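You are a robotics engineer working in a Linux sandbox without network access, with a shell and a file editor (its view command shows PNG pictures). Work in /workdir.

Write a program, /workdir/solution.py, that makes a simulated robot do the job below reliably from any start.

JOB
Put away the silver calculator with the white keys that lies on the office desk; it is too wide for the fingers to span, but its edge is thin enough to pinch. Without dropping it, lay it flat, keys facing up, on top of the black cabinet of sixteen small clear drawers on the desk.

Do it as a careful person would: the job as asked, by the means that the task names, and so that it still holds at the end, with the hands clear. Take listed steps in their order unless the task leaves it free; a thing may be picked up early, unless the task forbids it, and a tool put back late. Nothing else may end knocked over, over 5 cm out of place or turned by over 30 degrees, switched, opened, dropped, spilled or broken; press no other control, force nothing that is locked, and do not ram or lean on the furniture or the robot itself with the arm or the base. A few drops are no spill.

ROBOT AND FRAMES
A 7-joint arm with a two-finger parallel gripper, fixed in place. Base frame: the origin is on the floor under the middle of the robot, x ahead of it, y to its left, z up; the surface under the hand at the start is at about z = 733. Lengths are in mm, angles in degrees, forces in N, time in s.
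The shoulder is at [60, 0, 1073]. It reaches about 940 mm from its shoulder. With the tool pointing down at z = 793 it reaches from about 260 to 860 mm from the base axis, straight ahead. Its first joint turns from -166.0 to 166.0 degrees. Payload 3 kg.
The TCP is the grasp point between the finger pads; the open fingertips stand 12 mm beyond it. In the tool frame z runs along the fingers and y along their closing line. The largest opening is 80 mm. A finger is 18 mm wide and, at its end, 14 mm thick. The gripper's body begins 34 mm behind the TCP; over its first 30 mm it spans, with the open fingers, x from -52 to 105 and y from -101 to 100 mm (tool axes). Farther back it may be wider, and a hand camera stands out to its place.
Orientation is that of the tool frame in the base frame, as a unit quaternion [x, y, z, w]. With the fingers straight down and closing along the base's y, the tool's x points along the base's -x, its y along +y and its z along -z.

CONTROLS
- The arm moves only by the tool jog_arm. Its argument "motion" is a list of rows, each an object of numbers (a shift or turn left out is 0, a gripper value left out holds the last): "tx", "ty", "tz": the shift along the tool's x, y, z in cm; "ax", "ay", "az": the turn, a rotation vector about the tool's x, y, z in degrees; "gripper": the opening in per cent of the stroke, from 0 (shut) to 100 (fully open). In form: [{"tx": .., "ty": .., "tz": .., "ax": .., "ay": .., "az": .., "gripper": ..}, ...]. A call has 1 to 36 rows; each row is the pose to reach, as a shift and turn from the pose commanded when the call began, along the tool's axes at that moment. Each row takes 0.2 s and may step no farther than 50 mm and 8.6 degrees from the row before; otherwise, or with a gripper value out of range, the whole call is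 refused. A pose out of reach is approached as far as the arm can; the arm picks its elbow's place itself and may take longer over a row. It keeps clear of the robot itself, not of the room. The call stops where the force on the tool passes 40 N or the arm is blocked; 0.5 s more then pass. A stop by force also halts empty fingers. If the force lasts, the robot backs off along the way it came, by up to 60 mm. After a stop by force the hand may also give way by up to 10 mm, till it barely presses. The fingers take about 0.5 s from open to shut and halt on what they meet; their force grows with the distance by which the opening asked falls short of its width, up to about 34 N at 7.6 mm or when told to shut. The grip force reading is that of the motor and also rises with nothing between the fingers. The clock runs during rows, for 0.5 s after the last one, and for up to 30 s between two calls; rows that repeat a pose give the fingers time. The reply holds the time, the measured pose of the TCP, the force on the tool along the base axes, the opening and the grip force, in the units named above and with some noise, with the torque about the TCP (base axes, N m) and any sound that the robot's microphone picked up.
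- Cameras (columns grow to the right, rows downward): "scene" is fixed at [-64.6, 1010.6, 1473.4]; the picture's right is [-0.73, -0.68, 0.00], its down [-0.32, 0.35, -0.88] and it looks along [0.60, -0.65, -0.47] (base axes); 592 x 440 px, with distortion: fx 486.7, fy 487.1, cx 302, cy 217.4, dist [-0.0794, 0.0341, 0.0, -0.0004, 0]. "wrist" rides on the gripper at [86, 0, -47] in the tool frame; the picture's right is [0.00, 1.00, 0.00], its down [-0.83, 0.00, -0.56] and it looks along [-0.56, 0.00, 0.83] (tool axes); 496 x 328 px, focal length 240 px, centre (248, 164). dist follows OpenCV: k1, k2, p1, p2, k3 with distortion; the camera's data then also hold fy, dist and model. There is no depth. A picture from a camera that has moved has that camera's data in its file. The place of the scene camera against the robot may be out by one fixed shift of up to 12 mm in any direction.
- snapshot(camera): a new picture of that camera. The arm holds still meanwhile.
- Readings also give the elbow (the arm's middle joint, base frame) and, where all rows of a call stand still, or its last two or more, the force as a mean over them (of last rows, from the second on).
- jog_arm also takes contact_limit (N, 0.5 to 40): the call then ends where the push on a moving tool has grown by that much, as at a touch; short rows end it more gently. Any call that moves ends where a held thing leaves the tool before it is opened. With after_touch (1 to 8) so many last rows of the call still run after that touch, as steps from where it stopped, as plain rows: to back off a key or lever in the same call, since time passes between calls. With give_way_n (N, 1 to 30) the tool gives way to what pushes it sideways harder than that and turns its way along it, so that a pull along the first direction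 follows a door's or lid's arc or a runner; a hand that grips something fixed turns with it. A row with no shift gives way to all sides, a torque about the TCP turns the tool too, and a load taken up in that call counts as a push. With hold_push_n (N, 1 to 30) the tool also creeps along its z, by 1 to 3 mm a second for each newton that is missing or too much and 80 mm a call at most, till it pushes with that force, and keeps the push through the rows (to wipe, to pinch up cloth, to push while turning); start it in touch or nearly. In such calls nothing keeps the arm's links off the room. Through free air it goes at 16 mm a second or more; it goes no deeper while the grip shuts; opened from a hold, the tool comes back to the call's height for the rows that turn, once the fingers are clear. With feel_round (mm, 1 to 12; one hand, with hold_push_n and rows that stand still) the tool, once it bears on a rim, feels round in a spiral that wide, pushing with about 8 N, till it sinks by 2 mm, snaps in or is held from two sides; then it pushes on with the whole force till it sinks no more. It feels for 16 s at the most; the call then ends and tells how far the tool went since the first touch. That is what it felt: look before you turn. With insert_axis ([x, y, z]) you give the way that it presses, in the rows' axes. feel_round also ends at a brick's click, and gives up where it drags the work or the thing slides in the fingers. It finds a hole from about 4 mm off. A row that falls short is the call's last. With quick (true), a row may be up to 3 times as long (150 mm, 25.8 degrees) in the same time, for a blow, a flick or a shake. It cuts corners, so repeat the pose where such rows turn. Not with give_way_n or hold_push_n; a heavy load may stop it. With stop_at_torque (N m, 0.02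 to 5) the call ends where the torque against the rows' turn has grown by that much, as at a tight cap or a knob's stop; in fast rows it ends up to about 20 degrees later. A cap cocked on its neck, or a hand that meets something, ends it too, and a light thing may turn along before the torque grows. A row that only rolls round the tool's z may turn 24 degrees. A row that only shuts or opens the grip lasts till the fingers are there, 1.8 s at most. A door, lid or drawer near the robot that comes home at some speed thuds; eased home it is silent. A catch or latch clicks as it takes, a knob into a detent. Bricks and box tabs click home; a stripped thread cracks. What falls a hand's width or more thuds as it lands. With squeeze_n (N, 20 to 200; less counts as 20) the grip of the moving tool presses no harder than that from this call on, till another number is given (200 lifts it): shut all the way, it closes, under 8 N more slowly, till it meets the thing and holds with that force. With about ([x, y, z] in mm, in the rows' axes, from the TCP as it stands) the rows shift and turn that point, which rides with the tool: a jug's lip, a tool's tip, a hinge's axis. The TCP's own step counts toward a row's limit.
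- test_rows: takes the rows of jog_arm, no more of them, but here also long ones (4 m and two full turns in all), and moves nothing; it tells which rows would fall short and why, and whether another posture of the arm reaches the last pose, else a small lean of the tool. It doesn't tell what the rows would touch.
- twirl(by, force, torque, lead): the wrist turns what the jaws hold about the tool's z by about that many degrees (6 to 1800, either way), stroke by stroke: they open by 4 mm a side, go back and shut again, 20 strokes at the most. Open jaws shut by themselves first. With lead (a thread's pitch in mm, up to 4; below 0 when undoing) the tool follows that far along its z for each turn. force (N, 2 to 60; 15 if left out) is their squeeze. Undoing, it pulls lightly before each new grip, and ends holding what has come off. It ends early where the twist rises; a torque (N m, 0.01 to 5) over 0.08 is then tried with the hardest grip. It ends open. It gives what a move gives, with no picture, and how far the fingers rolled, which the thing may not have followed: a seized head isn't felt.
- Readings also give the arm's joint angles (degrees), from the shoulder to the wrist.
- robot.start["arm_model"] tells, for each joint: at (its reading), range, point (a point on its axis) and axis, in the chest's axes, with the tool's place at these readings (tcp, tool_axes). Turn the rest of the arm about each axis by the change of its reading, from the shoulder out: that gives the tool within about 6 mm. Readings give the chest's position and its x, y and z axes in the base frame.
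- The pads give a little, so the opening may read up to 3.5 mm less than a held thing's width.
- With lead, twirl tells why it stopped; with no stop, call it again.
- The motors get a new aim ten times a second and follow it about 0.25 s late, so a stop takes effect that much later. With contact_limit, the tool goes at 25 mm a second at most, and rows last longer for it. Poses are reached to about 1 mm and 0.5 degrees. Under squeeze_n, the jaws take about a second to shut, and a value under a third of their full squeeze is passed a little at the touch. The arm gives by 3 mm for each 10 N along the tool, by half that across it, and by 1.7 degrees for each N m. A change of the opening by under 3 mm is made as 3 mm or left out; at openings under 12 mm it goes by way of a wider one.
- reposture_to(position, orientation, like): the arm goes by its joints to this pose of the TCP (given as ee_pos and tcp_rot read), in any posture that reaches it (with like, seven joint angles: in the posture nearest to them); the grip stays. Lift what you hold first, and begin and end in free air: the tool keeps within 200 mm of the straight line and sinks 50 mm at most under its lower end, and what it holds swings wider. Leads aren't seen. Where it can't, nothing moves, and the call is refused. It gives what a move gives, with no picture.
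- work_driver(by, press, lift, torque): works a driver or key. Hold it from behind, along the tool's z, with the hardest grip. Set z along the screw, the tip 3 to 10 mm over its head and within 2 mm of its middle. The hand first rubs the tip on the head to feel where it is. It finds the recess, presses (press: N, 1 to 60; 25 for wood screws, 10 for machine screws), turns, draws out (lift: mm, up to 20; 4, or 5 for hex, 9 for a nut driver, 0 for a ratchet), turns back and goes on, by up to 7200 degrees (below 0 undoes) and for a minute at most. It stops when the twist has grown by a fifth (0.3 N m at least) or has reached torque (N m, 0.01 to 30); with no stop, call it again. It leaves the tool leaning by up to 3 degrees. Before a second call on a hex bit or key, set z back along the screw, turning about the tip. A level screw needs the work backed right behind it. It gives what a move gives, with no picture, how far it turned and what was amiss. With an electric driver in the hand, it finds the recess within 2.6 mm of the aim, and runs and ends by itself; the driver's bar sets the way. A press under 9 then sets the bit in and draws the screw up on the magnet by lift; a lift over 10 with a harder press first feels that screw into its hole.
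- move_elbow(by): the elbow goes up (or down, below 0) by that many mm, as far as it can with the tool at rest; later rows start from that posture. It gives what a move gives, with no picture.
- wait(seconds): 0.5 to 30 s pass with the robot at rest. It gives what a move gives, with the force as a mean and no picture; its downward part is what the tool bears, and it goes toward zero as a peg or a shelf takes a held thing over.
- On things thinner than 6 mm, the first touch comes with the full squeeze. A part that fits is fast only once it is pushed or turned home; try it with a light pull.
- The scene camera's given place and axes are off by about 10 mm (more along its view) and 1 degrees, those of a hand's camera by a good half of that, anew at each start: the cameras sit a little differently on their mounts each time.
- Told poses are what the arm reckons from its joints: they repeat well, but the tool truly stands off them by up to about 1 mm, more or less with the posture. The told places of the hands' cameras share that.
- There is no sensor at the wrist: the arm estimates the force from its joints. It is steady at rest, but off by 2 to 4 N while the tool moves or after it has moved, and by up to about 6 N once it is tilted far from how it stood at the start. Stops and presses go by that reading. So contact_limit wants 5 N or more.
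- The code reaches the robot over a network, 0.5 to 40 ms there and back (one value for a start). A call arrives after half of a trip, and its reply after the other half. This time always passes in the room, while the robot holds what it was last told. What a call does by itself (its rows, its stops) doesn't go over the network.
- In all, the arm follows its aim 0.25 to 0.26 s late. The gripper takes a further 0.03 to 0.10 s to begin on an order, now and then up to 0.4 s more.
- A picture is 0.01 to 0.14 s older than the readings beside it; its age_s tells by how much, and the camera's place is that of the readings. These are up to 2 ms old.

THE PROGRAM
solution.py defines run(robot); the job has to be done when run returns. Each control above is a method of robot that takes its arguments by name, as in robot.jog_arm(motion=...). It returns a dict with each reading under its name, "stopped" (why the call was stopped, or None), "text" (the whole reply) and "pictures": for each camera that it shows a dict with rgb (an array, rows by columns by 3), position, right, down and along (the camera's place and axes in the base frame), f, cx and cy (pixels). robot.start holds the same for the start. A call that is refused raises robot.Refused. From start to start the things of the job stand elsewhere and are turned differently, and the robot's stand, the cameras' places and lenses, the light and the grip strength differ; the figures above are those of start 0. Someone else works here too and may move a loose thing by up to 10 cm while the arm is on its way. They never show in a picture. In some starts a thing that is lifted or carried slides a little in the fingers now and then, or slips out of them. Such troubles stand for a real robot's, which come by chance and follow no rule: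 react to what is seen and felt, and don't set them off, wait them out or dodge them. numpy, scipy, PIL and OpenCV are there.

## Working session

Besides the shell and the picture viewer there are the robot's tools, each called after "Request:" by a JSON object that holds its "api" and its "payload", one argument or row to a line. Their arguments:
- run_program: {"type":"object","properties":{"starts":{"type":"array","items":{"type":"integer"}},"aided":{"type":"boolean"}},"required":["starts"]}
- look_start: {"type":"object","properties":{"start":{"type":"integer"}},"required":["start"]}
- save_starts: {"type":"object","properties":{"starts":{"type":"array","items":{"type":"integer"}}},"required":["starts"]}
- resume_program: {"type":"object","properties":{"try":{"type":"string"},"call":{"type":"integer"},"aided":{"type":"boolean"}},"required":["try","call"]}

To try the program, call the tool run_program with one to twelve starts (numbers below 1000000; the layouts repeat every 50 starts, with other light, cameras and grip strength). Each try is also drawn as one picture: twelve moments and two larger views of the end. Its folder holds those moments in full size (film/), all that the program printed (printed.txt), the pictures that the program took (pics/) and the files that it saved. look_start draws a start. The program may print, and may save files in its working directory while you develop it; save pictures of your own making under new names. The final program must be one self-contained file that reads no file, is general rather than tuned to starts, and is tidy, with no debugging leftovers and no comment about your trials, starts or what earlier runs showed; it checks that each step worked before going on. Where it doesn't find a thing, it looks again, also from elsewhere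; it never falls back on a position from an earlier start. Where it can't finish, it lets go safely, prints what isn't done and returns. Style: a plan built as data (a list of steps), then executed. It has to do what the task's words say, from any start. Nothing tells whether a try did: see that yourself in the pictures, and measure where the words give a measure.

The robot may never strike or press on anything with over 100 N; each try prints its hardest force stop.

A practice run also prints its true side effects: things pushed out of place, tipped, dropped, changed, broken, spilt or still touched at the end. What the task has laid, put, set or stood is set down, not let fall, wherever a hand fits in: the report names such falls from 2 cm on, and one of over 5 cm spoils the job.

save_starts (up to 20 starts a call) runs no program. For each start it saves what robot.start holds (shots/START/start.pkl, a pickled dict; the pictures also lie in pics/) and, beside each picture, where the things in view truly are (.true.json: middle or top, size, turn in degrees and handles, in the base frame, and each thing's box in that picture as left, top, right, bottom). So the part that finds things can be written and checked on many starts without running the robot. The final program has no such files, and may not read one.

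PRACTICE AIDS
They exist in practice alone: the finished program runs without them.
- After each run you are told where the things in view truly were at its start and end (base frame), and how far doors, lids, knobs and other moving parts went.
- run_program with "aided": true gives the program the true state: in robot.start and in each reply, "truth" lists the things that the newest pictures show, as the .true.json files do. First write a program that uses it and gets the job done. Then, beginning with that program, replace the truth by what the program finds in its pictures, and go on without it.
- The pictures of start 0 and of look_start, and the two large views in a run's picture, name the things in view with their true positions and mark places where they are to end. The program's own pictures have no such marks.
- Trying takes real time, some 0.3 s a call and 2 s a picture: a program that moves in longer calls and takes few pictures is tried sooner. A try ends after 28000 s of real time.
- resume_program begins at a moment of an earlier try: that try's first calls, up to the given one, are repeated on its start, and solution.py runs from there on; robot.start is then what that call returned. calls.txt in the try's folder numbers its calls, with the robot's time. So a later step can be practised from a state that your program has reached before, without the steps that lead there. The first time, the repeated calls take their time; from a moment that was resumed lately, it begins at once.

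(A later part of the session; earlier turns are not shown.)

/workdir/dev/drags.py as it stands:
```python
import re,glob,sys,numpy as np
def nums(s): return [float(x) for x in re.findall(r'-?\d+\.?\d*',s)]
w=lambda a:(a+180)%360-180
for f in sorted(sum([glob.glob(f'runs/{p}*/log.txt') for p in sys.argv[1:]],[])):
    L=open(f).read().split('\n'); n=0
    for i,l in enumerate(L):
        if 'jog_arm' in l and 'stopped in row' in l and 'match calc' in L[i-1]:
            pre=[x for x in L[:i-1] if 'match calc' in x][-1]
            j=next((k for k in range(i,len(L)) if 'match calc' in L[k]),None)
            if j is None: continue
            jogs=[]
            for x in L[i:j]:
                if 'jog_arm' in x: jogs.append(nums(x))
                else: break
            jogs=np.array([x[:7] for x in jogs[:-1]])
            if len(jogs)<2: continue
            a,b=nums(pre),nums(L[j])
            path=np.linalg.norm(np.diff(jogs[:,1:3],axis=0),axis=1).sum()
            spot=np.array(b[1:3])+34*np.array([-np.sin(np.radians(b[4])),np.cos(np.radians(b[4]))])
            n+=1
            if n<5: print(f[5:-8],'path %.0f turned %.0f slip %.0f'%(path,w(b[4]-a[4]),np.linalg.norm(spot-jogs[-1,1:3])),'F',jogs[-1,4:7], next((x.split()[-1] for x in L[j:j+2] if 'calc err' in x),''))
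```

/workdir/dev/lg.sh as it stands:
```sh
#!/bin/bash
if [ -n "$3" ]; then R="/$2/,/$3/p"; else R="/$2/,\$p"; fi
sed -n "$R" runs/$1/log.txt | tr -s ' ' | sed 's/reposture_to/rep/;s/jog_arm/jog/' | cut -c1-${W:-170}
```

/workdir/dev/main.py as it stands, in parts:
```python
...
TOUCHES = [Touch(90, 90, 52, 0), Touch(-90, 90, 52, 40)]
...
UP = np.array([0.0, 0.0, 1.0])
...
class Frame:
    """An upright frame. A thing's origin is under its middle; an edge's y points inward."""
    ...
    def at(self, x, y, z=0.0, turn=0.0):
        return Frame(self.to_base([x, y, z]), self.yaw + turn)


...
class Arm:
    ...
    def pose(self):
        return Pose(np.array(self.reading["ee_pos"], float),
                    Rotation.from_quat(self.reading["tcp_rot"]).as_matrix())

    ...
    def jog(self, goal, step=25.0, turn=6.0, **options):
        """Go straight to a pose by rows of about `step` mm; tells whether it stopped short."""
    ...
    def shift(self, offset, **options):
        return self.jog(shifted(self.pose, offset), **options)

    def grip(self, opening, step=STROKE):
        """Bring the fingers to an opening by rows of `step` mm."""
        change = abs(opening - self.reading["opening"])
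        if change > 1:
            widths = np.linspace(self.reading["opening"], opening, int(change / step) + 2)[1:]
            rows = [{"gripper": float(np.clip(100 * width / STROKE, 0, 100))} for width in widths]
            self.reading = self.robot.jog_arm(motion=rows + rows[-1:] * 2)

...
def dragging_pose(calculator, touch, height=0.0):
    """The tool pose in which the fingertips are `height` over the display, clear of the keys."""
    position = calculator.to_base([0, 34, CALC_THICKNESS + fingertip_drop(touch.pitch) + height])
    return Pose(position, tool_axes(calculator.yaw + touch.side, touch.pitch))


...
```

Request:
{"api": "run_program", "payload": {
  "starts": [25,156,172,201,202,203,204,214,215,217,220,221],
  "aided": true
}}

```text
start 25: the program ran to its end; ended at 156 s after 91 calls; force stops 0; side effects: none; picture: runs/027_start25/film.png
truly, at the start (base frame, mm): calculator middle [165.0, 598.0, 735.0], turned -127.0 degrees; spares cabinet top top [75.0, 875.0, 1025.0], turned -4.0 degrees
truly, at the end (base frame, mm): calculator middle [156.0, 867.0, 1035.0], turned 85.0 degrees; spares cabinet top top [75.0, 875.0, 1025.0], turned -4.0 degrees; top third spares cabinet drawer middle [123.0, 867.0, 973.0], slid to 0.0 (shut 0.0, open 125.0); top right spares cabinet drawer middle [220.0, 861.0, 973.0], slid to 0.0 (shut 0.0, open 125.0); top second spares cabinet drawer middle [26.0, 873.0, 973.0], slid to 0.0 (shut 0.0, open 125.0); second third spares cabinet drawer middle [123.0, 867.0, 900.0], slid to 0.0 (shut 0.0, open 125.0); second right spares cabinet drawer middle [220.0, 861.0, 900.0], slid to 0.0 (shut 0.0, open 125.0); second second spares cabinet drawer middle [26.0, 873.0, 900.0],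 slid to 0.0 (shut 0.0, open 125.0); top left spares cabinet drawer middle [-70.0, 879.0, 973.0], slid to 0.0 (shut 0.0, open 125.0); third third spares cabinet drawer middle [123.0, 867.0, 827.0], slid to 0.0 (shut 0.0, open 125.0); third right spares cabinet drawer middle [220.0, 861.0, 827.0], slid to 0.0 (shut 0.0, open 125.0); second left spares cabinet drawer middle [-70.0, 879.0, 900.0], slid to 0.0 (shut 0.0, open 125.0); third second spares cabinet drawer middle [26.0, 873.0, 827.0], slid to 0.0 (shut 0.0, open 125.0); third left spares cabinet drawer middle [-70.0, 879.0, 827.0], slid to 0.0 (shut 0.0, open 125.0); bottom third spares cabinet drawer middle [123.0, 867.0, 754.0], slid to 0.0 (shut 0.0, open 125.0); bottom right spares cabinet drawer middle [220.0, 861.0, 754.0], slid to 0.0 (shut 0.0, open 125.0)
truly, parts that move: top second spares cabinet drawer slides from 0 (shut) to 125 (open) mm: 0 at the start, 0 to 0 on the way, 0 at the end; top third spares cabinet drawer slides from 0 (shut) to 125 (open) mm: 0 at the start, 0 to 0 on the way, 0 at the end; top left spares cabinet drawer slides from 0 (shut) to 125 (open) mm: 0 at the start, 0 to 0 on the way, 0 at the end; top right spares cabinet drawer slides from 0 (shut) to 125 (open) mm: 0 at the start, 0 to 0 on the way, 0 at the end; second second spares cabinet drawer slides from 0 (shut) to 125 (open) mm: 0 at the start, 0 to 0 on the way, 0 at the end; second third spares cabinet drawer slides from 0 (shut) to 125 (open) mm: 0 at the start, 0 to 0 on the way, 0 at the end; second left spares cabinet drawer slides from 0 (shut) to 125 (open) mm: 0 at the start, 0 to 0 on the way, 0 at the end; second right spares cabinet drawer slides from 0 (shut) to 125 (open) mm: 0 at the start, 0 to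 0 on the way, 0 at the end
Could not line the calculator up with the edge: the calculator has been moved
The calculator lies flat, keys up, on top of the cabinet.

start 156: the program ran to its end; ended at 133 s after 80 calls; force stops 0; side effects: none; picture: runs/027_start156/film.png
truly, at the start (base frame, mm): calculator middle [186.0, 477.0, 738.0], turned 70.0 degrees; spares cabinet top top [189.0, 872.0, 1028.0], turned -6.0 degrees
truly, at the end (base frame, mm): calculator middle [265.0, 860.0, 1038.0], turned -93.0 degrees; spares cabinet top top [189.0, 872.0, 1028.0], turned -6.0 degrees; top third spares cabinet drawer middle [236.0, 862.0, 976.0], slid to 0.0 (shut 0.0, open 125.0); top right spares cabinet drawer middle [333.0, 851.0, 976.0], slid to 0.0 (shut 0.0, open 125.0); top second spares cabinet drawer middle [140.0, 873.0, 976.0], slid to 0.0 (shut 0.0, open 125.0); second third spares cabinet drawer middle [236.0, 862.0, 903.0], slid to 0.0 (shut 0.0, open 125.0); second right spares cabinet drawer middle [333.0, 851.0, 903.0], slid to 0.0 (shut 0.0, open 125.0); second second spares cabinet drawer middle [140.0, 873.0, 903.0], slid to 0.0 (shut 0.0, open 125.0); top left spares cabinet drawer middle [44.0, 884.0, 976.0], slid to 0.0 (shut 0.0, open 125.0); third third spares cabinet drawer middle [236.0, 862.0, 830.0], slid to 0.0 (shut 0.0, open 125.0); third right spares cabinet drawer middle [333.0, 851.0, 830.0], slid to 0.0 (shut 0.0, open 125.0); second left spares cabinet drawer middle [44.0, 884.0, 903.0], slid to 0.0 (shut 0.0, open 125.0); third second spares cabinet drawer middle [140.0, 873.0, 830.0], slid to 0.0 (shut 0.0, open 125.0); third left spares cabinet drawer middle [44.0, 884.0, 830.0], slid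 to 0.0 (shut 0.0, open 125.0); bottom third spares cabinet drawer middle [236.0, 862.0, 757.0], slid to 0.0 (shut 0.0, open 125.0); bottom right spares cabinet drawer middle [333.0, 851.0, 757.0], slid to 0.0 (shut 0.0, open 125.0)
truly, parts that move: top second spares cabinet drawer slides from 0 (shut) to 125 (open) mm: 0 at the start, 0 to 0 on the way, 0 at the end; top third spares cabinet drawer slides from 0 (shut) to 125 (open) mm: 0 at the start, 0 to 0 on the way, 0 at the end; top left spares cabinet drawer slides from 0 (shut) to 125 (open) mm: 0 at the start, 0 to 0 on the way, 0 at the end; top right spares cabinet drawer slides from 0 (shut) to 125 (open) mm: 0 at the start, 0 to 0 on the way, 0 at the end; second second spares cabinet drawer slides from 0 (shut) to 125 (open) mm: 0 at the start, 0 to 0 on the way, 0 at the end; second third spares cabinet drawer slides from 0 (shut) to 125 (open) mm: 0 at the start, 0 to 0 on the way, 0 at the end; second left spares cabinet drawer slides from 0 (shut) to 125 (open) mm: 0 at the start, 0 to 0 on the way, 0 at the end; second right spares cabinet drawer slides from 0 (shut) to 125 (open) mm: 0 at the start, 0 to 0 on the way, 0 at the end
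The calculator lies flat, keys up, on top of the cabinet.

start 172: the program ran to its end; ended at 168 s after 94 calls; force stops 0; side effects: none; picture: runs/027_start172/film.png
truly, at the start (base frame, mm): calculator middle [205.0, 395.0, 748.0], turned 138.0 degrees; spares cabinet top top [62.0, 886.0, 1038.0], turned -1.0 degrees
truly, at the end (base frame, mm): calculator middle [144.0, 882.0, 1048.0], turned 87.0 degrees; spares cabinet top top [62.0, 886.0, 1038.0], turned -1.0 degrees; top third spares cabinet drawer middle [110.0, 880.0, 986.0], slid to 0.0 (shut 0.0, open 125.0); top right spares cabinet drawer middle [207.0, 879.0, 986.0], slid to 0.0 (shut 0.0, open 125.0); top second spares cabinet drawer middle [13.0, 881.0, 986.0], slid to 0.0 (shut 0.0, open 125.0); second third spares cabinet drawer middle [110.0, 880.0, 913.0], slid to 0.0 (shut 0.0, open 125.0); second right spares cabinet drawer middle [207.0, 879.0, 913.0], slid to 0.0 (shut 0.0, open 125.0); second second spares cabinet drawer middle [13.0, 881.0, 913.0], slid to 0.0 (shut 0.0, open 125.0); top left spares cabinet drawer middle [-84.0, 883.0, 986.0], slid to 0.0 (shut 0.0, open 125.0); third third spares cabinet drawer middle [110.0, 880.0, 840.0], slid to 0.0 (shut 0.0, open 125.0); third right spares cabinet drawer middle [207.0, 879.0, 840.0], slid to 0.0 (shut 0.0, open 125.0); second left spares cabinet drawer middle [-84.0, 883.0, 913.0], slid to 0.0 (shut 0.0, open 125.0); third second spares cabinet drawer middle [13.0, 881.0, 840.0], slid to 0.0 (shut 0.0, open 125.0); third left spares cabinet drawer middle [-84.0, 883.0, 840.0], slid to 0.0 (shut 0.0, open 125.0); bottom third spares cabinet drawer middle [110.0, 880.0, 767.0], slid to 0.0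 (shut 0.0, open 125.0); bottom right spares cabinet drawer middle [207.0, 879.0, 767.0], slid to 0.0 (shut 0.0, open 125.0)
truly, parts that move: top second spares cabinet drawer slides from 0 (shut) to 125 (open) mm: 0 at the start, 0 to 0 on the way, 0 at the end; top third spares cabinet drawer slides from 0 (shut) to 125 (open) mm: 0 at the start, 0 to 0 on the way, 0 at the end; top left spares cabinet drawer slides from 0 (shut) to 125 (open) mm: 0 at the start, 0 to 0 on the way, 0 at the end; top right spares cabinet drawer slides from 0 (shut) to 125 (open) mm: 0 at the start, 0 to 0 on the way, 0 at the end; second second spares cabinet drawer slides from 0 (shut) to 125 (open) mm: 0 at the start, 0 to 0 on the way, 0 at the end; second third spares cabinet drawer slides from 0 (shut) to 125 (open) mm: 0 at the start, 0 to 0 on the way, 0 at the end; bill lamp switch turns from -25 (shut) to 25 (open) degrees: -25 at the start, -25 to -25 on the way, -25 at the end; second left spares cabinet drawer slides from 0 (shut) to 125 (open) mm: 0 at the start, 0 to 0 on the way, 0 at the end
The calculator lies flat, keys up, on top of the cabinet.

start 201: the program ran to its end; ended at 138 s after 80 calls; force stops 0; side effects: none; picture: runs/027_start201/film.png
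truly, at the start (base frame, mm): calculator middle [31.0, 388.0, 747.0], turned -64.0 degrees; spares cabinet top top [134.0, 880.0, 1037.0], turned -6.0 degrees; bill lamp switch middle [-177.0, 508.0, 883.0], turned to -25.0 degrees (shut -25.0, open 25.0)
truly, at the end (base frame, mm): calculator middle [214.0, 868.0, 1047.0], turned -95.0 degrees; spares cabinet top top [134.0, 880.0, 1037.0], turned -6.0 degrees; spare knob middle [178.0, 829.0, 980.0], turned -30.0 degrees; top third spares cabinet drawer middle [182.0, 869.0, 985.0], slid to 0.0 (shut 0.0, open 125.0); top right spares cabinet drawer middle [279.0, 859.0, 985.0], slid to 0.0 (shut 0.0, open 125.0); top second spares cabinet drawer middle [86.0, 880.0, 985.0], slid to 0.0 (shut 0.0, open 125.0); second third spares cabinet drawer middle [182.0, 869.0, 912.0], slid to 0.0 (shut 0.0, open 125.0); rubber foot middle [276.0, 839.0, 903.0], turned 25.0 degrees; second right spares cabinet drawer middle [279.0, 859.0, 912.0], slid to 0.0 (shut 0.0, open 125.0); second second spares cabinet drawer middle [86.0, 880.0, 912.0], slid to 0.0 (shut 0.0, open 125.0); top left spares cabinet drawer middle [-11.0, 890.0, 985.0], slid to 0.0 (shut 0.0, open 125.0); third third spares cabinet drawer middle [182.0, 869.0, 839.0], slid to 0.0 (shut 0.0, open 125.0); hose fitting middle [-15.0, 848.0, 909.0], turned 55.0 degrees; third right spares cabinet drawer middle [279.0, 859.0, 839.0], slid to 0.0 (shut 0.0, open 125.0); second left spares cabinet drawer middle [-11.0, 890.0, 912.0], slid to 0.0 (shut 0.0, open 125.0); star nozzle middle [81.0, 839.0, 830.0], turned 48.0 degrees
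truly, parts that move: bill lamp switch turns from -25 (shut) to 25 (open) degrees: -25 at the start, -25 to -25 on the way, -25 at the end; top second spares cabinet drawer slides from 0 (shut) to 125 (open) mm: 0 at the start, 0 to 0 on the way, 0 at the end; top third spares cabinet drawer slides from 0 (shut) to 125 (open) mm: 0 at the start, 0 to 0 on the way, 0 at the end; top left spares cabinet drawer slides from 0 (shut) to 125 (open) mm: 0 at the start, 0 to 0 on the way, 0 at the end; top right spares cabinet drawer slides from 0 (shut) to 125 (open) mm: 0 at the start, 0 to 0 on the way, 0 at the end; second second spares cabinet drawer slides from 0 (shut) to 125 (open) mm: 0 at the start, 0 to 0 on the way, 0 at the end; second third spares cabinet drawer slides from 0 (shut) to 125 (open) mm: 0 at the start, 0 to 0 on the way, 0 at the end; second left spares cabinet drawer slides from 0 (shut) to 125 (open) mm: 0 at the start, 0 to 0 on the way, 0 at the end
The calculator lies flat, keys up, on top of the cabinet.

start 202: the program ran to its end; ended at 128 s after 79 calls; force stops 0; side effects: none; picture: runs/027_start202/film.png
truly, at the start (base frame, mm): calculator middle [450.0, 462.0, 736.0], turned 146.0 degrees; spares cabinet top top [791.0, 448.0, 1026.0], turned -95.0 degrees; spare knob middle [741.0, 404.0, 969.0], turned -119.0 degrees; top right spares cabinet drawer middle [772.0, 303.0, 974.0], slid to 0.0 (shut 0.0, open 125.0); top third spares cabinet drawer middle [782.0, 400.0, 974.0], slid to 0.0 (shut 0.0, open 125.0); spare knob middle [784.0, 399.0, 969.0], turned -63.0 degrees
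truly, at the end (base frame, mm): calculator middle [791.0, 450.0, 1036.0], turned 175.0 degrees; spares cabinet top top [791.0, 448.0, 1026.0], turned -95.0 degrees; spare knob middle [741.0, 404.0, 969.0], turned -119.0 degrees; top third spares cabinet drawer middle [782.0, 400.0, 974.0], slid to 0.0 (shut 0.0, open 125.0); top second spares cabinet drawer middle [791.0, 496.0, 974.0], slid to 0.0 (shut 0.0, open 125.0); top right spares cabinet drawer middle [772.0, 303.0, 974.0], slid to 0.0 (shut 0.0, open 125.0); top left spares cabinet drawer middle [800.0, 593.0, 974.0], slid to 0.0 (shut 0.0, open 125.0); second third spares cabinet drawer middle [782.0, 400.0, 901.0], slid to 0.0 (shut 0.0, open 125.0); second second spares cabinet drawer middle [791.0, 496.0, 901.0], slid to 0.0 (shut 0.0, open 125.0); hose fitting middle [758.0, 597.0, 898.0], turned -34.0 degrees; second right spares cabinet drawer middle [772.0, 303.0, 901.0], slid to 0.0 (shut 0.0, open 125.0); second left spares cabinet drawer middle [800.0, 593.0, 901.0], slid to 0.0 (shut 0.0, open 125.0); star nozzle middle [750.0, 501.0, 819.0], turned -42.0 degrees; third third spares cabinet drawer middle [782.0, 400.0, 828.0], slid to 0.0 (shut 0.0, open 125.0); third second spares cabinet drawer middle [791.0, 496.0, 828.0], slid to 0.0 (shut 0.0, open 125.0); third right spares cabinet drawer middle [772.0, 303.0, 828.0], slid to 0.0 (shut 0.0, open 125.0)
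truly, parts that move: top right spares cabinet drawer slides from 0 (shut) to 125 (open) mm: 0 at the start, 0 to 0 on the way, 0 at the end; top third spares cabinet drawer slides from 0 (shut) to 125 (open) mm: 0 at the start, 0 to 0 on the way, 0 at the end; top second spares cabinet drawer slides from 0 (shut) to 125 (open) mm: 0 at the start, 0 to 0 on the way, 0 at the end; top left spares cabinet drawer slides from 0 (shut) to 125 (open) mm: 0 at the start, 0 to 0 on the way, 0 at the end; second third spares cabinet drawer slides from 0 (shut) to 125 (open) mm: 0 at the start, 0 to 0 on the way, 0 at the end; second second spares cabinet drawer slides from 0 (shut) to 125 (open) mm: 0 at the start, 0 to 0 on the way, 0 at the end; second right spares cabinet drawer slides from 0 (shut) to 125 (open) mm: 0 at the start, 0 to 0 on the way, 0 at the end; second left spares cabinet drawer slides from 0 (shut) to 125 (open) mm: 0 at the start, 0 to 0 on the way, 0 at the end
The calculator lies flat, keys up, on top of the cabinet.

start 203: the program ran to its end; ended at 170 s after 101 calls; force stops 0; side effects: none; picture: runs/027_start203/film.png
truly, at the start (base frame, mm): calculator middle [402.0, -80.0, 734.0], turned 159.0 degrees; spares cabinet top top [927.0, 71.0, 1024.0], turned -87.0 degrees
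truly, at the end (base frame, mm): calculator middle [930.0, -8.0, 1034.0], turned 3.0 degrees; spares cabinet top top [927.0, 71.0, 1024.0], turned -87.0 degrees; spare knob middle [884.0, 20.0, 967.0], turned -110.0 degrees; top third spares cabinet drawer middle [925.0, 23.0, 972.0], slid to 0.0 (shut 0.0, open 125.0); top right spares cabinet drawer middle [931.0, -74.0, 972.0], slid to 0.0 (shut 0.0, open 125.0); top second spares cabinet drawer middle [919.0, 119.0, 972.0], slid to 0.0 (shut 0.0, open 125.0); second third spares cabinet drawer middle [925.0, 23.0, 899.0], slid to 0.0 (shut 0.0, open 125.0); second right spares cabinet drawer middle [931.0, -74.0, 899.0], slid to 0.0 (shut 0.0, open 125.0); second second spares cabinet drawer middle [919.0, 119.0, 899.0], slid to 0.0 (shut 0.0, open 125.0); top left spares cabinet drawer middle [913.0, 216.0, 972.0], slid to 0.0 (shut 0.0, open 125.0); third third spares cabinet drawer middle [925.0, 23.0, 826.0], slid to 0.0 (shut 0.0, open 125.0); third right spares cabinet drawer middle [931.0, -74.0, 826.0], slid to 0.0 (shut 0.0, open 125.0); second left spares cabinet drawer middle [913.0, 216.0, 899.0], slid to 0.0 (shut 0.0, open 125.0); star nozzle middle [878.0, 117.0, 817.0], turned -33.0 degrees; third second spares cabinet drawer middle [919.0, 119.0, 826.0], slid to 0.0 (shut 0.0, open 125.0); third left spares cabinet drawer middle [913.0, 216.0, 826.0], slid to 0.0 (shut 0.0, open 125.0)
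truly, parts that move: top third spares cabinet drawer slides from 0 (shut) to 125 (open) mm: 0 at the start, 0 to 0 on the way, 0 at the end; top second spares cabinet drawer slides from 0 (shut) to 125 (open) mm: 0 at the start, 0 to 0 on the way, 0 at the end; top right spares cabinet drawer slides from 0 (shut) to 125 (open) mm: 0 at the start, 0 to 0 on the way, 0 at the end; top left spares cabinet drawer slides from 0 (shut) to 125 (open) mm: 0 at the start, 0 to 0 on the way, 0 at the end; second third spares cabinet drawer slides from 0 (shut) to 125 (open) mm: 0 at the start, 0 to 0 on the way, 0 at the end; second second spares cabinet drawer slides from 0 (shut) to 125 (open) mm: 0 at the start, 0 to 0 on the way, 0 at the end; second right spares cabinet drawer slides from 0 (shut) to 125 (open) mm: 0 at the start, 0 to 0 on the way, 0 at the end; second left spares cabinet drawer slides from 0 (shut) to 125 (open) mm: 0 at the start, 0 to 0 on the way, 0 at the end
Could not line the calculator up with the edge: the calculator has been moved
The calculator lies flat, keys up, on top of the cabinet.

start 204: the program ran to its end; ended at 156 s after 95 calls; force stops 0; side effects: none; picture: runs/027_start204/film.png
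truly, at the start (base frame, mm): calculator middle [173.0, 402.0, 732.0], turned 48.0 degrees; spares cabinet top top [167.0, 868.0, 1022.0], turned -6.0 degrees
truly, at the end (base frame, mm): calculator middle [247.0, 858.0, 1032.0], turned -96.0 degrees; spares cabinet top top [167.0, 868.0, 1022.0], turned -6.0 degrees; top third spares cabinet drawer middle [215.0, 857.0, 969.0], slid to 0.0 (shut 0.0, open 125.0); top right spares cabinet drawer middle [311.0, 847.0, 969.0], slid to 0.0 (shut 0.0, open 125.0); top second spares cabinet drawer middle [118.0, 868.0, 969.0], slid to 0.0 (shut 0.0, open 125.0); second third spares cabinet drawer middle [215.0, 857.0, 896.0], slid to 0.0 (shut 0.0, open 125.0); second right spares cabinet drawer middle [311.0, 847.0, 896.0], slid to 0.0 (shut 0.0, open 125.0); second second spares cabinet drawer middle [118.0, 868.0, 896.0], slid to 0.0 (shut 0.0, open 125.0); top left spares cabinet drawer middle [22.0, 878.0, 969.0], slid to 0.0 (shut 0.0, open 125.0); third third spares cabinet drawer middle [215.0, 857.0, 823.0], slid to 0.0 (shut 0.0, open 125.0); third right spares cabinet drawer middle [311.0, 847.0, 823.0], slid to 0.0 (shut 0.0, open 125.0); second left spares cabinet drawer middle [22.0, 878.0, 896.0], slid to 0.0 (shut 0.0, open 125.0); third second spares cabinet drawer middle [118.0, 868.0, 823.0], slid to 0.0 (shut 0.0, open 125.0); third left spares cabinet drawer middle [22.0, 878.0, 823.0], slid to 0.0 (shut 0.0, open 125.0); bottom third spares cabinet drawer middle [215.0, 857.0, 750.0], slid to 0.0 (shut 0.0, open 125.0); bottom right spares cabinet drawer middle [311.0, 847.0, 750.0], slid to 0.0 (shut 0.0, open 125.0)
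truly, parts that move: top third spares cabinet drawer slides from 0 (shut) to 125 (open) mm: 0 at the start, 0 to 0 on the way, 0 at the end; top second spares cabinet drawer slides from 0 (shut) to 125 (open) mm: 0 at the start, 0 to 0 on the way, 0 at the end; top right spares cabinet drawer slides from 0 (shut) to 125 (open) mm: 0 at the start, 0 to 0 on the way, 0 at the end; top left spares cabinet drawer slides from 0 (shut) to 125 (open) mm: 0 at the start, 0 to 0 on the way, 0 at the end; second third spares cabinet drawer slides from 0 (shut) to 125 (open) mm: 0 at the start, 0 to 0 on the way, 0 at the end; second second spares cabinet drawer slides from 0 (shut) to 125 (open) mm: 0 at the start, 0 to 0 on the way, 0 at the end; bill lamp switch turns from -25 (shut) to 25 (open) degrees: -25 at the start, -25 to -25 on the way, -25 at the end; second right spares cabinet drawer slides from 0 (shut) to 125 (open) mm: 0 at the start, 0 to 0 on the way, 0 at the end
Could not line the calculator up with the edge: the calculator has been moved
The calculator lies flat, keys up, on top of the cabinet.

start 214: the program ran to its end; ended at 130 s after 79 calls; force stops 0; side effects: none; picture: runs/027_start214/film.png
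truly, at the start (base frame, mm): calculator middle [318.0, 545.0, 749.0], turned 54.0 degrees; spares cabinet top top [738.0, 545.0, 1039.0], turned -86.0 degrees
truly, at the end (base frame, mm): calculator middle [734.0, 545.0, 1049.0], turned 3.0 degrees; spares cabinet top top [738.0, 545.0, 1039.0], turned -86.0 degrees; top second spares cabinet drawer middle [730.0, 593.0, 986.0], slid to 0.0 (shut 0.0, open 125.0); top third spares cabinet drawer middle [736.0, 497.0, 986.0], slid to 0.0 (shut 0.0, open 125.0); top left spares cabinet drawer middle [724.0, 690.0, 986.0], slid to 0.0 (shut 0.0, open 125.0); top right spares cabinet drawer middle [742.0, 400.0, 986.0], slid to 0.0 (shut 0.0, open 125.0); second second spares cabinet drawer middle [730.0, 593.0, 913.0], slid to 0.0 (shut 0.0, open 125.0); second third spares cabinet drawer middle [736.0, 497.0, 913.0], slid to 0.0 (shut 0.0, open 125.0); second left spares cabinet drawer middle [724.0, 690.0, 913.0], slid to 0.0 (shut 0.0, open 125.0); second right spares cabinet drawer middle [742.0, 400.0, 913.0], slid to 0.0 (shut 0.0, open 125.0); third second spares cabinet drawer middle [730.0, 593.0, 840.0], slid to 0.0 (shut 0.0, open 125.0); third third spares cabinet drawer middle [736.0, 497.0, 840.0], slid to 0.0 (shut 0.0, open 125.0); third left spares cabinet drawer middle [724.0, 690.0, 840.0], slid to 0.0 (shut 0.0, open 125.0); third right spares cabinet drawer middle [742.0, 400.0, 840.0], slid to 0.0 (shut 0.0, open 125.0); bottom second spares cabinet drawer middle [730.0, 593.0, 767.0], slid to 0.0 (shut 0.0, open 125.0); bottom third spares cabinet drawer middle [736.0, 497.0, 767.0], slid to 0.0 (shut 0.0, open 125.0)
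truly, parts that move: top second spares cabinet drawer slides from 0 (shut) to 125 (open) mm: 0 at the start, 0 to 0 on the way, 0 at the end; top third spares cabinet drawer slides from 0 (shut) to 125 (open) mm: 0 at the start, 0 to 0 on the way, 0 at the end; top left spares cabinet drawer slides from 0 (shut) to 125 (open) mm: 0 at the start, 0 to 0 on the way, 0 at the end; top right spares cabinet drawer slides from 0 (shut) to 125 (open) mm: 0 at the start, 0 to 0 on the way, 0 at the end; second second spares cabinet drawer slides from 0 (shut) to 125 (open) mm: 0 at the start, 0 to 0 on the way, 0 at the end; second third spares cabinet drawer slides from 0 (shut) to 125 (open) mm: 0 at the start, 0 to 0 on the way, 0 at the end; bill lamp switch turns from -25 (shut) to 25 (open) degrees: -25 at the start, -25 to -25 on the way, -25 at the end; second left spares cabinet drawer slides from 0 (shut) to 125 (open) mm: 0 at the start, 0 to 0 on the way, 0 at the end
The calculator lies flat, keys up, on top of the cabinet.

start 215: the program ran to its end; ended at 154 s after 95 calls; force stops 0; side effects: none; picture: runs/027_start215/film.png
truly, at the start (base frame, mm): calculator middle [167.0, 517.0, 741.0], turned 13.0 degrees; spares cabinet top top [54.0, 907.0, 1031.0], turned -1.0 degrees
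truly, at the end (base frame, mm): calculator middle [132.0, 903.0, 1041.0], turned -89.0 degrees; spares cabinet top top [54.0, 907.0, 1031.0], turned -1.0 degrees; top third spares cabinet drawer middle [102.0, 901.0, 979.0], slid to 0.0 (shut 0.0, open 125.0); top right spares cabinet drawer middle [199.0, 899.0, 979.0], slid to 0.0 (shut 0.0, open 125.0); top second spares cabinet drawer middle [5.0, 902.0, 979.0], slid to 0.0 (shut 0.0, open 125.0); second third spares cabinet drawer middle [102.0, 901.0, 906.0], slid to 0.0 (shut 0.0, open 125.0); second right spares cabinet drawer middle [199.0, 899.0, 906.0], slid to 0.0 (shut 0.0, open 125.0); second second spares cabinet drawer middle [5.0, 902.0, 906.0], slid to 0.0 (shut 0.0, open 125.0); top left spares cabinet drawer middle [-92.0, 904.0, 979.0], slid to 0.0 (shut 0.0, open 125.0); third third spares cabinet drawer middle [102.0, 901.0, 833.0], slid to 0.0 (shut 0.0, open 125.0); third right spares cabinet drawer middle [199.0, 899.0, 833.0], slid to 0.0 (shut 0.0, open 125.0); second left spares cabinet drawer middle [-92.0, 904.0, 906.0], slid to 0.0 (shut 0.0, open 125.0); third second spares cabinet drawer middle [5.0, 902.0, 833.0], slid to 0.0 (shut 0.0, open 125.0); third left spares cabinet drawer middle [-92.0, 904.0, 833.0], slid to 0.0 (shut 0.0, open 125.0); bottom third spares cabinet drawer middle [102.0, 901.0, 760.0], slid to 0.0 (shut 0.0, open 125.0); bottom right spares cabinet drawer middle [199.0, 899.0, 760.0], slid to 0.0 (shut 0.0, open 125.0)
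truly, parts that move: top third spares cabinet drawer slides from 0 (shut) to 125 (open) mm: 0 at the start, 0 to 0 on the way, 0 at the end; top second spares cabinet drawer slides from 0 (shut) to 125 (open) mm: 0 at the start, 0 to 0 on the way, 0 at the end; top right spares cabinet drawer slides from 0 (shut) to 125 (open) mm: 0 at the start, 0 to 0 on the way, 0 at the end; top left spares cabinet drawer slides from 0 (shut) to 125 (open) mm: 0 at the start, 0 to 0 on the way, 0 at the end; second third spares cabinet drawer slides from 0 (shut) to 125 (open) mm: 0 at the start, 0 to 0 on the way, 0 at the end; second second spares cabinet drawer slides from 0 (shut) to 125 (open) mm: 0 at the start, 0 to 0 on the way, 0 at the end; bill lamp switch turns from -25 (shut) to 25 (open) degrees: -25 at the start, -25 to -25 on the way, -25 at the end; second right spares cabinet drawer slides from 0 (shut) to 125 (open) mm: 0 at the start, 0 to 0 on the way, 0 at the end
Could not line the calculator up with the edge: the calculator has been moved
The calculator lies flat, keys up, on top of the cabinet.

start 217: the program ran to its end; ended at 153 s after 94 calls; force stops 0; side effects: none; picture: runs/027_start217/film.png
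truly, at the start (base frame, mm): calculator middle [371.0, 440.0, 744.0], turned -52.0 degrees; spares cabinet top top [713.0, 461.0, 1034.0], turned -95.0 degrees; fire extinguisher middle [677.0, -59.0, 1314.0], turned -95.0 degrees; top right spares cabinet drawer middle [695.0, 317.0, 982.0], slid to 0.0 (shut 0.0, open 125.0)
truly, at the end (base frame, mm): calculator middle [711.0, 462.0, 1044.0], turned -7.0 degrees; spares cabinet top top [713.0, 461.0, 1034.0], turned -95.0 degrees; spare knob middle [663.0, 417.0, 977.0], turned -119.0 degrees; top second spares cabinet drawer middle [712.0, 510.0, 982.0], slid to 0.0 (shut 0.0, open 125.0); top third spares cabinet drawer middle [704.0, 413.0, 982.0], slid to 0.0 (shut 0.0, open 125.0); top left spares cabinet drawer middle [721.0, 606.0, 982.0], slid to 0.0 (shut 0.0, open 125.0); top right spares cabinet drawer middle [695.0, 317.0, 982.0], slid to 0.0 (shut 0.0, open 125.0); second second spares cabinet drawer middle [712.0, 510.0, 909.0], slid to 0.0 (shut 0.0, open 125.0); second third spares cabinet drawer middle [704.0, 413.0, 909.0], slid to 0.0 (shut 0.0, open 125.0); hose fitting middle [679.0, 610.0, 906.0], turned -34.0 degrees; second left spares cabinet drawer middle [721.0, 606.0, 909.0], slid to 0.0 (shut 0.0, open 125.0); rubber foot middle [675.0, 318.0, 900.0], turned -64.0 degrees; second right spares cabinet drawer middle [695.0, 317.0, 909.0], slid to 0.0 (shut 0.0, open 125.0); star nozzle middle [671.0, 514.0, 827.0], turned -42.0 degrees; third second spares cabinet drawer middle [712.0, 510.0, 836.0], slid to 0.0 (shut 0.0, open 125.0); third third spares cabinet drawer middle [704.0, 413.0, 836.0], slid to 0.0 (shut 0.0, open 125.0)
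truly, parts that move: top right spares cabinet drawer slides from 0 (shut) to 125 (open) mm: 0 at the start, 0 to 0 on the way, 0 at the end; top third spares cabinet drawer slides from 0 (shut) to 125 (open) mm: 0 at the start, 0 to 0 on the way, 0 at the end; top second spares cabinet drawer slides from 0 (shut) to 125 (open) mm: 0 at the start, 0 to 0 on the way, 0 at the end; top left spares cabinet drawer slides from 0 (shut) to 125 (open) mm: 0 at the start, 0 to 0 on the way, 0 at the end; second third spares cabinet drawer slides from 0 (shut) to 125 (open) mm: 0 at the start, 0 to 0 on the way, 0 at the end; second second spares cabinet drawer slides from 0 (shut) to 125 (open) mm: 0 at the start, 0 to 0 on the way, 0 at the end; bill lamp switch turns from -25 (shut) to 25 (open) degrees: -25 at the start, -25 to -25 on the way, -25 at the end; second right spares cabinet drawer slides from 0 (shut) to 125 (open) mm: 0 at the start, 0 to 0 on the way, 0 at the end
Could not line the calculator up with the edge: the calculator has been moved
The calculator lies flat, keys up, on top of the cabinet.

start 220: the program ran to its end; ended at 185 s after 100 calls; force stops 2, the hardest at 45 N; side effects: none; picture: runs/027_start220/film.png
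truly, at the start (base frame, mm): calculator middle [266.0, 355.0, 749.0], turned 156.0 degrees; spares cabinet top top [94.0, 876.0, 1039.0], turned -2.0 degrees; bill lamp switch middle [-189.0, 483.0, 885.0], turned to -25.0 degrees (shut -25.0, open 25.0)
truly, at the end (base frame, mm): calculator middle [173.0, 874.0, 1049.0], turned 88.0 degrees; spares cabinet top top [94.0, 876.0, 1039.0], turned -2.0 degrees; spare knob middle [141.0, 829.0, 981.0], turned -26.0 degrees; top third spares cabinet drawer middle [142.0, 870.0, 987.0], slid to 0.0 (shut 0.0, open 125.0); top right spares cabinet drawer middle [239.0, 866.0, 987.0], slid to 0.0 (shut 0.0, open 125.0); spare knob middle [143.0, 872.0, 981.0], turned 31.0 degrees; top second spares cabinet drawer middle [45.0, 873.0, 987.0], slid to 0.0 (shut 0.0, open 125.0); second third spares cabinet drawer middle [142.0, 870.0, 914.0], slid to 0.0 (shut 0.0, open 125.0); rubber foot middle [238.0, 846.0, 904.0], turned 29.0 degrees; second right spares cabinet drawer middle [239.0, 866.0, 914.0], slid to 0.0 (shut 0.0, open 125.0); second second spares cabinet drawer middle [45.0, 873.0, 914.0], slid to 0.0 (shut 0.0, open 125.0); top left spares cabinet drawer middle [-52.0, 876.0, 987.0], slid to 0.0 (shut 0.0, open 125.0); third third spares cabinet drawer middle [142.0, 870.0, 841.0], slid to 0.0 (shut 0.0, open 125.0); third right spares cabinet drawer middle [239.0, 866.0, 841.0], slid to 0.0 (shut 0.0, open 125.0); second left spares cabinet drawer middle [-52.0, 876.0, 914.0], slid to 0.0 (shut 0.0, open 125.0); star nozzle middle [43.0, 832.0, 831.0], turned 52.0 degrees
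truly, parts that move: bill lamp switch turns from -25 (shut) to 25 (open) degrees: -25 at the start, -25 to -25 on the way, -25 at the end; top second spares cabinet drawer slides from 0 (shut) to 125 (open) mm: 0 at the start, 0 to 0 on the way, 0 at the end; top third spares cabinet drawer slides from 0 (shut) to 125 (open) mm: 0 at the start, 0 to 0 on the way, 0 at the end; top left spares cabinet drawer slides from 0 (shut) to 125 (open) mm: 0 at the start, 0 to 0 on the way, 0 at the end; top right spares cabinet drawer slides from 0 (shut) to 125 (open) mm: 0 at the start, 0 to 0 on the way, 0 at the end; second second spares cabinet drawer slides from 0 (shut) to 125 (open) mm: 0 at the start, 0 to 0 on the way, 0 at the end; second third spares cabinet drawer slides from 0 (shut) to 125 (open) mm: 0 at the start, 0 to 0 on the way, 0 at the end; second left spares cabinet drawer slides from 0 (shut) to 125 (open) mm: 0 at the start, 0 to 0 on the way, 0 at the end
The calculator lies flat, keys up, on top of the cabinet.

start 221: the program ran to its end; ended at 146 s after 90 calls; force stops 0; side effects: none; picture: runs/027_start221/film.png
truly, at the start (base frame, mm): calculator middle [371.0, 474.0, 745.0], turned 39.0 degrees; spares cabinet top top [722.0, 433.0, 1035.0], turned -97.0 degrees; fire extinguisher middle [672.0, -85.0, 1314.0], turned -97.0 degrees; top right spares cabinet drawer middle [700.0, 289.0, 983.0], slid to 0.0 (shut 0.0, open 125.0); spare knob middle [671.0, 391.0, 977.0], turned -120.0 degrees
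truly, at the end (base frame, mm): calculator middle [722.0, 433.0, 1045.0], turned -7.0 degrees; spares cabinet top top [722.0, 433.0, 1035.0], turned -97.0 degrees; spare knob middle [671.0, 391.0, 977.0], turned -120.0 degrees; top second spares cabinet drawer middle [723.0, 482.0, 983.0], slid to 0.0 (shut 0.0, open 125.0); top third spares cabinet drawer middle [712.0, 386.0, 983.0], slid to 0.0 (shut 0.0, open 125.0); top left spares cabinet drawer middle [734.0, 578.0, 983.0], slid to 0.0 (shut 0.0, open 125.0); top right spares cabinet drawer middle [700.0, 289.0, 983.0], slid to 0.0 (shut 0.0, open 125.0); second second spares cabinet drawer middle [723.0, 482.0, 910.0], slid to 0.0 (shut 0.0, open 125.0); second third spares cabinet drawer middle [712.0, 386.0, 910.0], slid to 0.0 (shut 0.0, open 125.0); hose fitting middle [693.0, 583.0, 906.0], turned -36.0 degrees; second left spares cabinet drawer middle [734.0, 578.0, 910.0], slid to 0.0 (shut 0.0, open 125.0); second right spares cabinet drawer middle [700.0, 289.0, 910.0], slid to 0.0 (shut 0.0, open 125.0); star nozzle middle [682.0, 487.0, 827.0], turned -43.0 degrees; third second spares cabinet drawer middle [723.0, 482.0, 837.0], slid to 0.0 (shut 0.0, open 125.0); third third spares cabinet drawer middle [712.0, 386.0, 837.0], slid to 0.0 (shut 0.0, open 125.0); third left spares cabinet drawer middle [734.0, 578.0, 837.0], slid to 0.0 (shut 0.0, open 125.0)
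truly, parts that move: top right spares cabinet drawer slides from 0 (shut) to 125 (open) mm: 0 at the start, 0 to 0 on the way, 0 at the end; top third spares cabinet drawer slides from 0 (shut) to 125 (open) mm: 0 at the start, 0 to 0 on the way, 0 at the end; top second spares cabinet drawer slides from 0 (shut) to 125 (open) mm: 0 at the start, 0 to 0 on the way, 0 at the end; top left spares cabinet drawer slides from 0 (shut) to 125 (open) mm: 0 at the start, 0 to 0 on the way, 0 at the end; second third spares cabinet drawer slides from 0 (shut) to 125 (open) mm: 0 at the start, 0 to 0 on the way, 0 at the end; second second spares cabinet drawer slides from 0 (shut) to 125 (open) mm: 0 at the start, 0 to 0 on the way, 0 at the end; second right spares cabinet drawer slides from 0 (shut) to 125 (open) mm: 0 at the start, 0 to 0 on the way, 0 at the end; second left spares cabinet drawer slides from 0 (shut) to 125 (open) mm: 0 at the start, 0 to 0 on the way, 0 at the end
Could not line the calculator up with the edge: the calculator has been moved
The calculator lies flat, keys up, on top of the cabinet.
```

```bash
cd /workdir && cp dev/main.py dev/main_v9.py; W=190 dev/lg.sh 027_start220 '> line the' '> push it part' | sed 's/stopped in //;s/the force on the tool//'; grep -c REFUSED runs/027_*/log.txt | grep -v ":0"; python3 dev/drags.py 027 | tail -30
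```

```text
> line the calculator up with the edge
 rep 44.4 [267.5, 356.1, 918.4] F [1.4, 0.0, 1.8] op 80.1 0.1 q [ 66 2 -7 139 0 60 0] 
 match calc 0.96 [265. 354.5 739. ] 156.6
 rep 50.8 [251.7, 323.4, 789.1] F [-0.5, 0.2, 1.2] op 80.1 0.0 q [ 26 15 26 157 -34 11 -163] 
 jog 52.1 [251.8, 323.4, 789.1] F [-0.5, 0.1, 1.2] op 51.9 0.0 q [ 26 15 26 157 -34 11 -163] 
 jog 53.3 [250.9, 323.0, 773.1] F [-0.5, 0.2, -1.3] op 51.9 0.2 q [ 31 18 20 156 -40 9 -158] 
 match calc 0.73 [264.2 354.6 739. ] 157.1
 jog 56.5 [251.8, 323.1, 769.6] F [0.4, 1.0, -0.8] op 51.9 0.0 q [ 31 19 18 155 -41 9 -157] row 8:  passed its limit at 40 N (the readings are from after the 
 jog 57.4 [250.9, 325.6, 769.5] F [-0.3, 0.9, -0.8] op 51.9 0.2 q [ 31 19 19 155 -41 9 -157] row 2:  passed its limit at 45 N (the readings are from after the
 jog 58.5 [250.1, 324.6, 839.3] F [0.0, 1.0, -1.0] op 51.9 0.1 q [ 11 3 47 160 -6 18 -183] 
 rep 63.9 [130.7, 500.1, 918.5] F [0.9, 0.0, 1.4] op 51.9 0.1 q [ 46 19 37 120 -12 66 8] 
 match calc 0.82 [265.1 353.6 739. ] 156.5
 rep 70.1 [251.7, 322.3, 788.9] F [0.4, 0.6, -1.4] op 51.9 0.1 q [ 6 20 41 155 -53 16 -149] 
 jog 71.2 [251.5, 322.3, 773.2] F [0.9, 1.3, -1.8] op 51.9 0.1 q [ 10 23 37 153 -58 16 -145] 
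 match calc 0.73 [264.8 355.3 739. ] 157.4
 jog 74.5 [251.5, 322.7, 769.4] F [0.3, 1.2, -0.7] op 51.9 0.1 q [ 11 24 36 153 -59 16 -144] row 8:  changed by as much as was asked; the commanded pose now l
 jog 78.8 [128.3, 464.0, 769.3] F [2.1, -2.0, 12.3] op 51.6 0.1 q [ 30 36 44 136 -58 29 -145] 
 jog 80.0 [127.3, 462.9, 835.2] F [-0.7, -0.2, -0.6] op 51.9 0.2 q [ 19 27 58 141 -46 32 -154] 
 rep 84.7 [130.6, 500.1, 918.7] F [2.1, -0.4, 1.0] op 51.9 0.0 q [ 46 19 38 120 -12 66 9] 
 match calc 0.96 [130.1 498.9 739. ] 177.1
 rep 90.8 [128.6, 465.1, 789.2] F [0.7, 1.0, 0.5] op 51.9 0.1 q [ 27 34 47 138 -55 30 -147] 
 jog 91.9 [127.7, 464.6, 772.5] F [0.3, -0.1, 0.3] op 51.9 0.0 q [ 29 36 44 136 -58 29 -145] 
 match calc 0.63 [129.2 499.1 739. ] 177.6
 jog 95.3 [129.0, 464.8, 769.4] F [-1.0, -0.4, 0.5] op 51.9 0.1 q [ 30 36 44 136 -58 29 -145] row 8:  changed by as much as was asked; the commanded pose now 
 jog 100.0 [262.5, 310.0, 769.2] F [-3.1, 4.4, 12.9] op 51.9 0.1 q [ 5 24 38 153 -64 16 -164] 
 jog 101.2 [263.0, 308.2, 835.5] F [-0.7, 0.5, -0.8] op 51.9 0.1 q [ -25 9 74 160 -28 19 -191] 
 rep 106.9 [268.1, 343.4, 918.1] F [0.6, -0.8, 1.1] op 51.9 0.0 q [-30 22 89 140 -23 63 18] 
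 match calc 0.96 [263.9 343.3 739. ] 177.2
 calc err [-0.1 -0.7 0. ] 0.2 true in cab [ 190.8 -528.3 10. ] 179
> push it part way over the edge
027_start156 path 209 turned -75 slip 2 F [-5.   3.5 10.9] 0
027_start172 path 130 turned 40 slip 0 F [ 2.  -2.4 14.4] 
027_start172 path 207 turned -0 slip 1 F [-1.   3.3 11. ] 179
027_start201 path 213 turned 56 slip 4 F [-0.9 -0.2 13.3] -1
027_start202 path 184 turned 27 slip 1 F [ 3.7  0.1 11.2] -92
027_start203 path 146 turned -67 slip 1 F [-0.2 -3.5 13.4] 
027_start203 path 208 turned 0 slip 1 F [4.4 3.4 8.6] 180
027_start204 path 204 turned -53 slip 2 F [-1.2  2.9 11.3] 0
027_start214 path 93 turned -50 slip 2 F [ 3.9 -1.8 12.1] 91
027_start215 path 250 turned -16 slip 2 F [-0.4  4.1 11.9] -1
027_start217 path 204 turned 46 slip 2 F [ 3.9 -3.3 10.2] 89
027_start220 path 3 turned -0 slip 3 F [-0.3  0.9 -0.8] 
027_start220 path 187 turned 21 slip 1 F [ 2.1 -2.  12.3] 
027_start220 path 204 turned 0 slip 1 F [-3.1  4.4 12.9] 179
027_start221 path 122 turned -46 slip 2 F [ 0.1 -2.1 13.3] 91
027_start25 path 219 turned -57 slip 1 F [ 1.6  4.5 10.3] -179
```

```bash
cd /workdir && grep -n " 53.3 s\| 54\.[0-9] s\| 56.5 s" runs/027_start220/calls.txt; cat > dev/probe_touch.py <<'EOF'

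def run(robot):
    class A(Arm):
        def __init__(s,r): s.robot=r; s.reading=r.start
    arm=A(robot); c=Frame([265,354.5,739],156.6); rng=np.random.default_rng(1)
    for op,y in product((52,36,64),(34,42)):
        arm.grip(op); out=[]
        for k in range(10):
            f=c.at(rng.uniform(-1.5,1.5),y-34+rng.uniform(-1.5,1.5))
            arm.jog(dragging_pose(f,TOUCHES[0],4),step=6)
            r=arm.jog(dragging_pose(f,TOUCHES[0],-7),step=(0.6,1.2)[k%2],contact_limit=5)
            z=arm.pose.position[2]
            out.append(f"{z-760:.1f}"+('!'+r.split('limit at ')[1][:2] if 'passed' in str(r) else ''))
            arm.shift(5*UP,step=5)
        print(op,y,*out)
EOF
cat dev/main.py dev/probe_touch.py > solution.py
```

```text
29:29 53.3 s jog_arm
30:30 54.3 s wait
31:31 54.3 s snapshot
32:32 56.5 s jog_arm
```

Request:
{"api": "resume_program", "payload": {
  "try": "027_start220",
  "call": 29,
  "aided": true
}}

```text
start 220: the program ran to its end; ended at 266 s after 182 calls; force stops 3, the hardest at 40 N; side effects: none; picture: runs/028_start220/film.png
truly, at the start (base frame, mm): calculator middle [266.0, 355.0, 749.0], turned 156.0 degrees; spares cabinet top top [94.0, 876.0, 1039.0], turned -2.0 degrees; bill lamp switch middle [-189.0, 483.0, 885.0], turned to -25.0 degrees (shut -25.0, open 25.0)
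truly, at the end (base frame, mm): calculator middle [269.0, 363.0, 749.0], turned 157.0 degrees; spares cabinet top top [94.0, 876.0, 1039.0], turned -2.0 degrees; top office desk drawer middle [127.0, 516.0, 608.0], slid to 0.0 (shut 0.0, open 525.0); middle office desk drawer middle [127.0, 516.0, 440.0], slid to 0.0 (shut 0.0, open 525.0)
truly, parts that move: bill lamp switch turns from -25 (shut) to 25 (open) degrees: -25 at the start, -25 to -25 on the way, -25 at the end; top second spares cabinet drawer slides from 0 (shut) to 125 (open) mm: 0 at the start, 0 to 0 on the way, 0 at the end; top third spares cabinet drawer slides from 0 (shut) to 125 (open) mm: 0 at the start, 0 to 0 on the way, 0 at the end; top left spares cabinet drawer slides from 0 (shut) to 125 (open) mm: 0 at the start, 0 to 0 on the way, 0 at the end; top right spares cabinet drawer slides from 0 (shut) to 125 (open) mm: 0 at the start, 0 to 0 on the way, 0 at the end; second second spares cabinet drawer slides from 0 (shut) to 125 (open) mm: 0 at the start, 0 to 0 on the way, 0 at the end; second third spares cabinet drawer slides from 0 (shut) to 125 (open) mm: 0 at the start, 0 to 0 on the way, 0 at the end; second left spares cabinet drawer slides from 0 (shut) to 125 (open) mm: 0 at the start, 0 to 0 on the way, 0 at the end
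52 34 9.4 9.4 9.4 10.3 9.5 9.8 9.6 9.5 9.4 9.5
52 42 10.1 10.2 10.2 10.0 10.2 9.7 10.2 10.0 10.0 10.1
36 34 9.5 9.8 9.6 10.0 9.6 9.6 9.7 9.6 9.7 9.5
36 42 10.8!40 10.9 10.2 11.0 10.4 10.3 10.1 10.3 10.1 10.4
64 34 10.0 9.9 10.1 10.0 9.9 9.7 10.0 10.3 9.7 9.8
64 42 10.2 10.2 10.1 9.9 10.6 10.3 10.2 10.1 10.4 10.4
```

```bash
cd /workdir && python3 - <<'EOF'
import ast,re,collections
s=open('dev/main.py').read(); t=ast.parse(s)
names=set()
for n in ast.walk(t):
    if isinstance(n,(ast.FunctionDef,ast.ClassDef)): names.add(n.name)
    elif isinstance(n,ast.Name) and isinstance(n.ctx,ast.Store): names.add(n.id)
    elif isinstance(n,ast.Attribute) and isinstance(n.ctx,ast.Store): names.add(n.attr)
    elif isinstance(n,ast.arg): names.add(n.arg)
c=collections.Counter(re.findall(r'\w+',s))
print('once:',[n for n in names if c[n]<2])
for f in ast.walk(t):
    if isinstance(f,ast.FunctionDef):
        st={n.id for n in ast.walk(f) if isinstance(n,ast.Name) and isinstance(n.ctx,ast.Store)}|{a.arg for a in f.args.args}
        ld={n.id for n in ast.walk(f) if isinstance(n,ast.Name) and isinstance(n.ctx,ast.Load)}
        if st-ld-{'_'}: print(f.name,st-ld)
EOF
grep -n -i "open(\|pickle\|truth\|trial\|start " dev/main.py; awk 'length>100' dev/main.py; cp dev/main.py solution.py; wc -l solution.py
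```

```text
once: []
292:    def misfit(trial, pixels):
293:        points = Frame(trial[6:9], trial[9]).to_base(marks)
294:        errors = np.array([view.remounted(trial[:6]).project(points) for view in views]) - pixels
295:        return np.r_[errors.ravel(), trial[:6] / leeway]
465:        ends = None if start is None else np.array([start], float)
1044 solution.py
```

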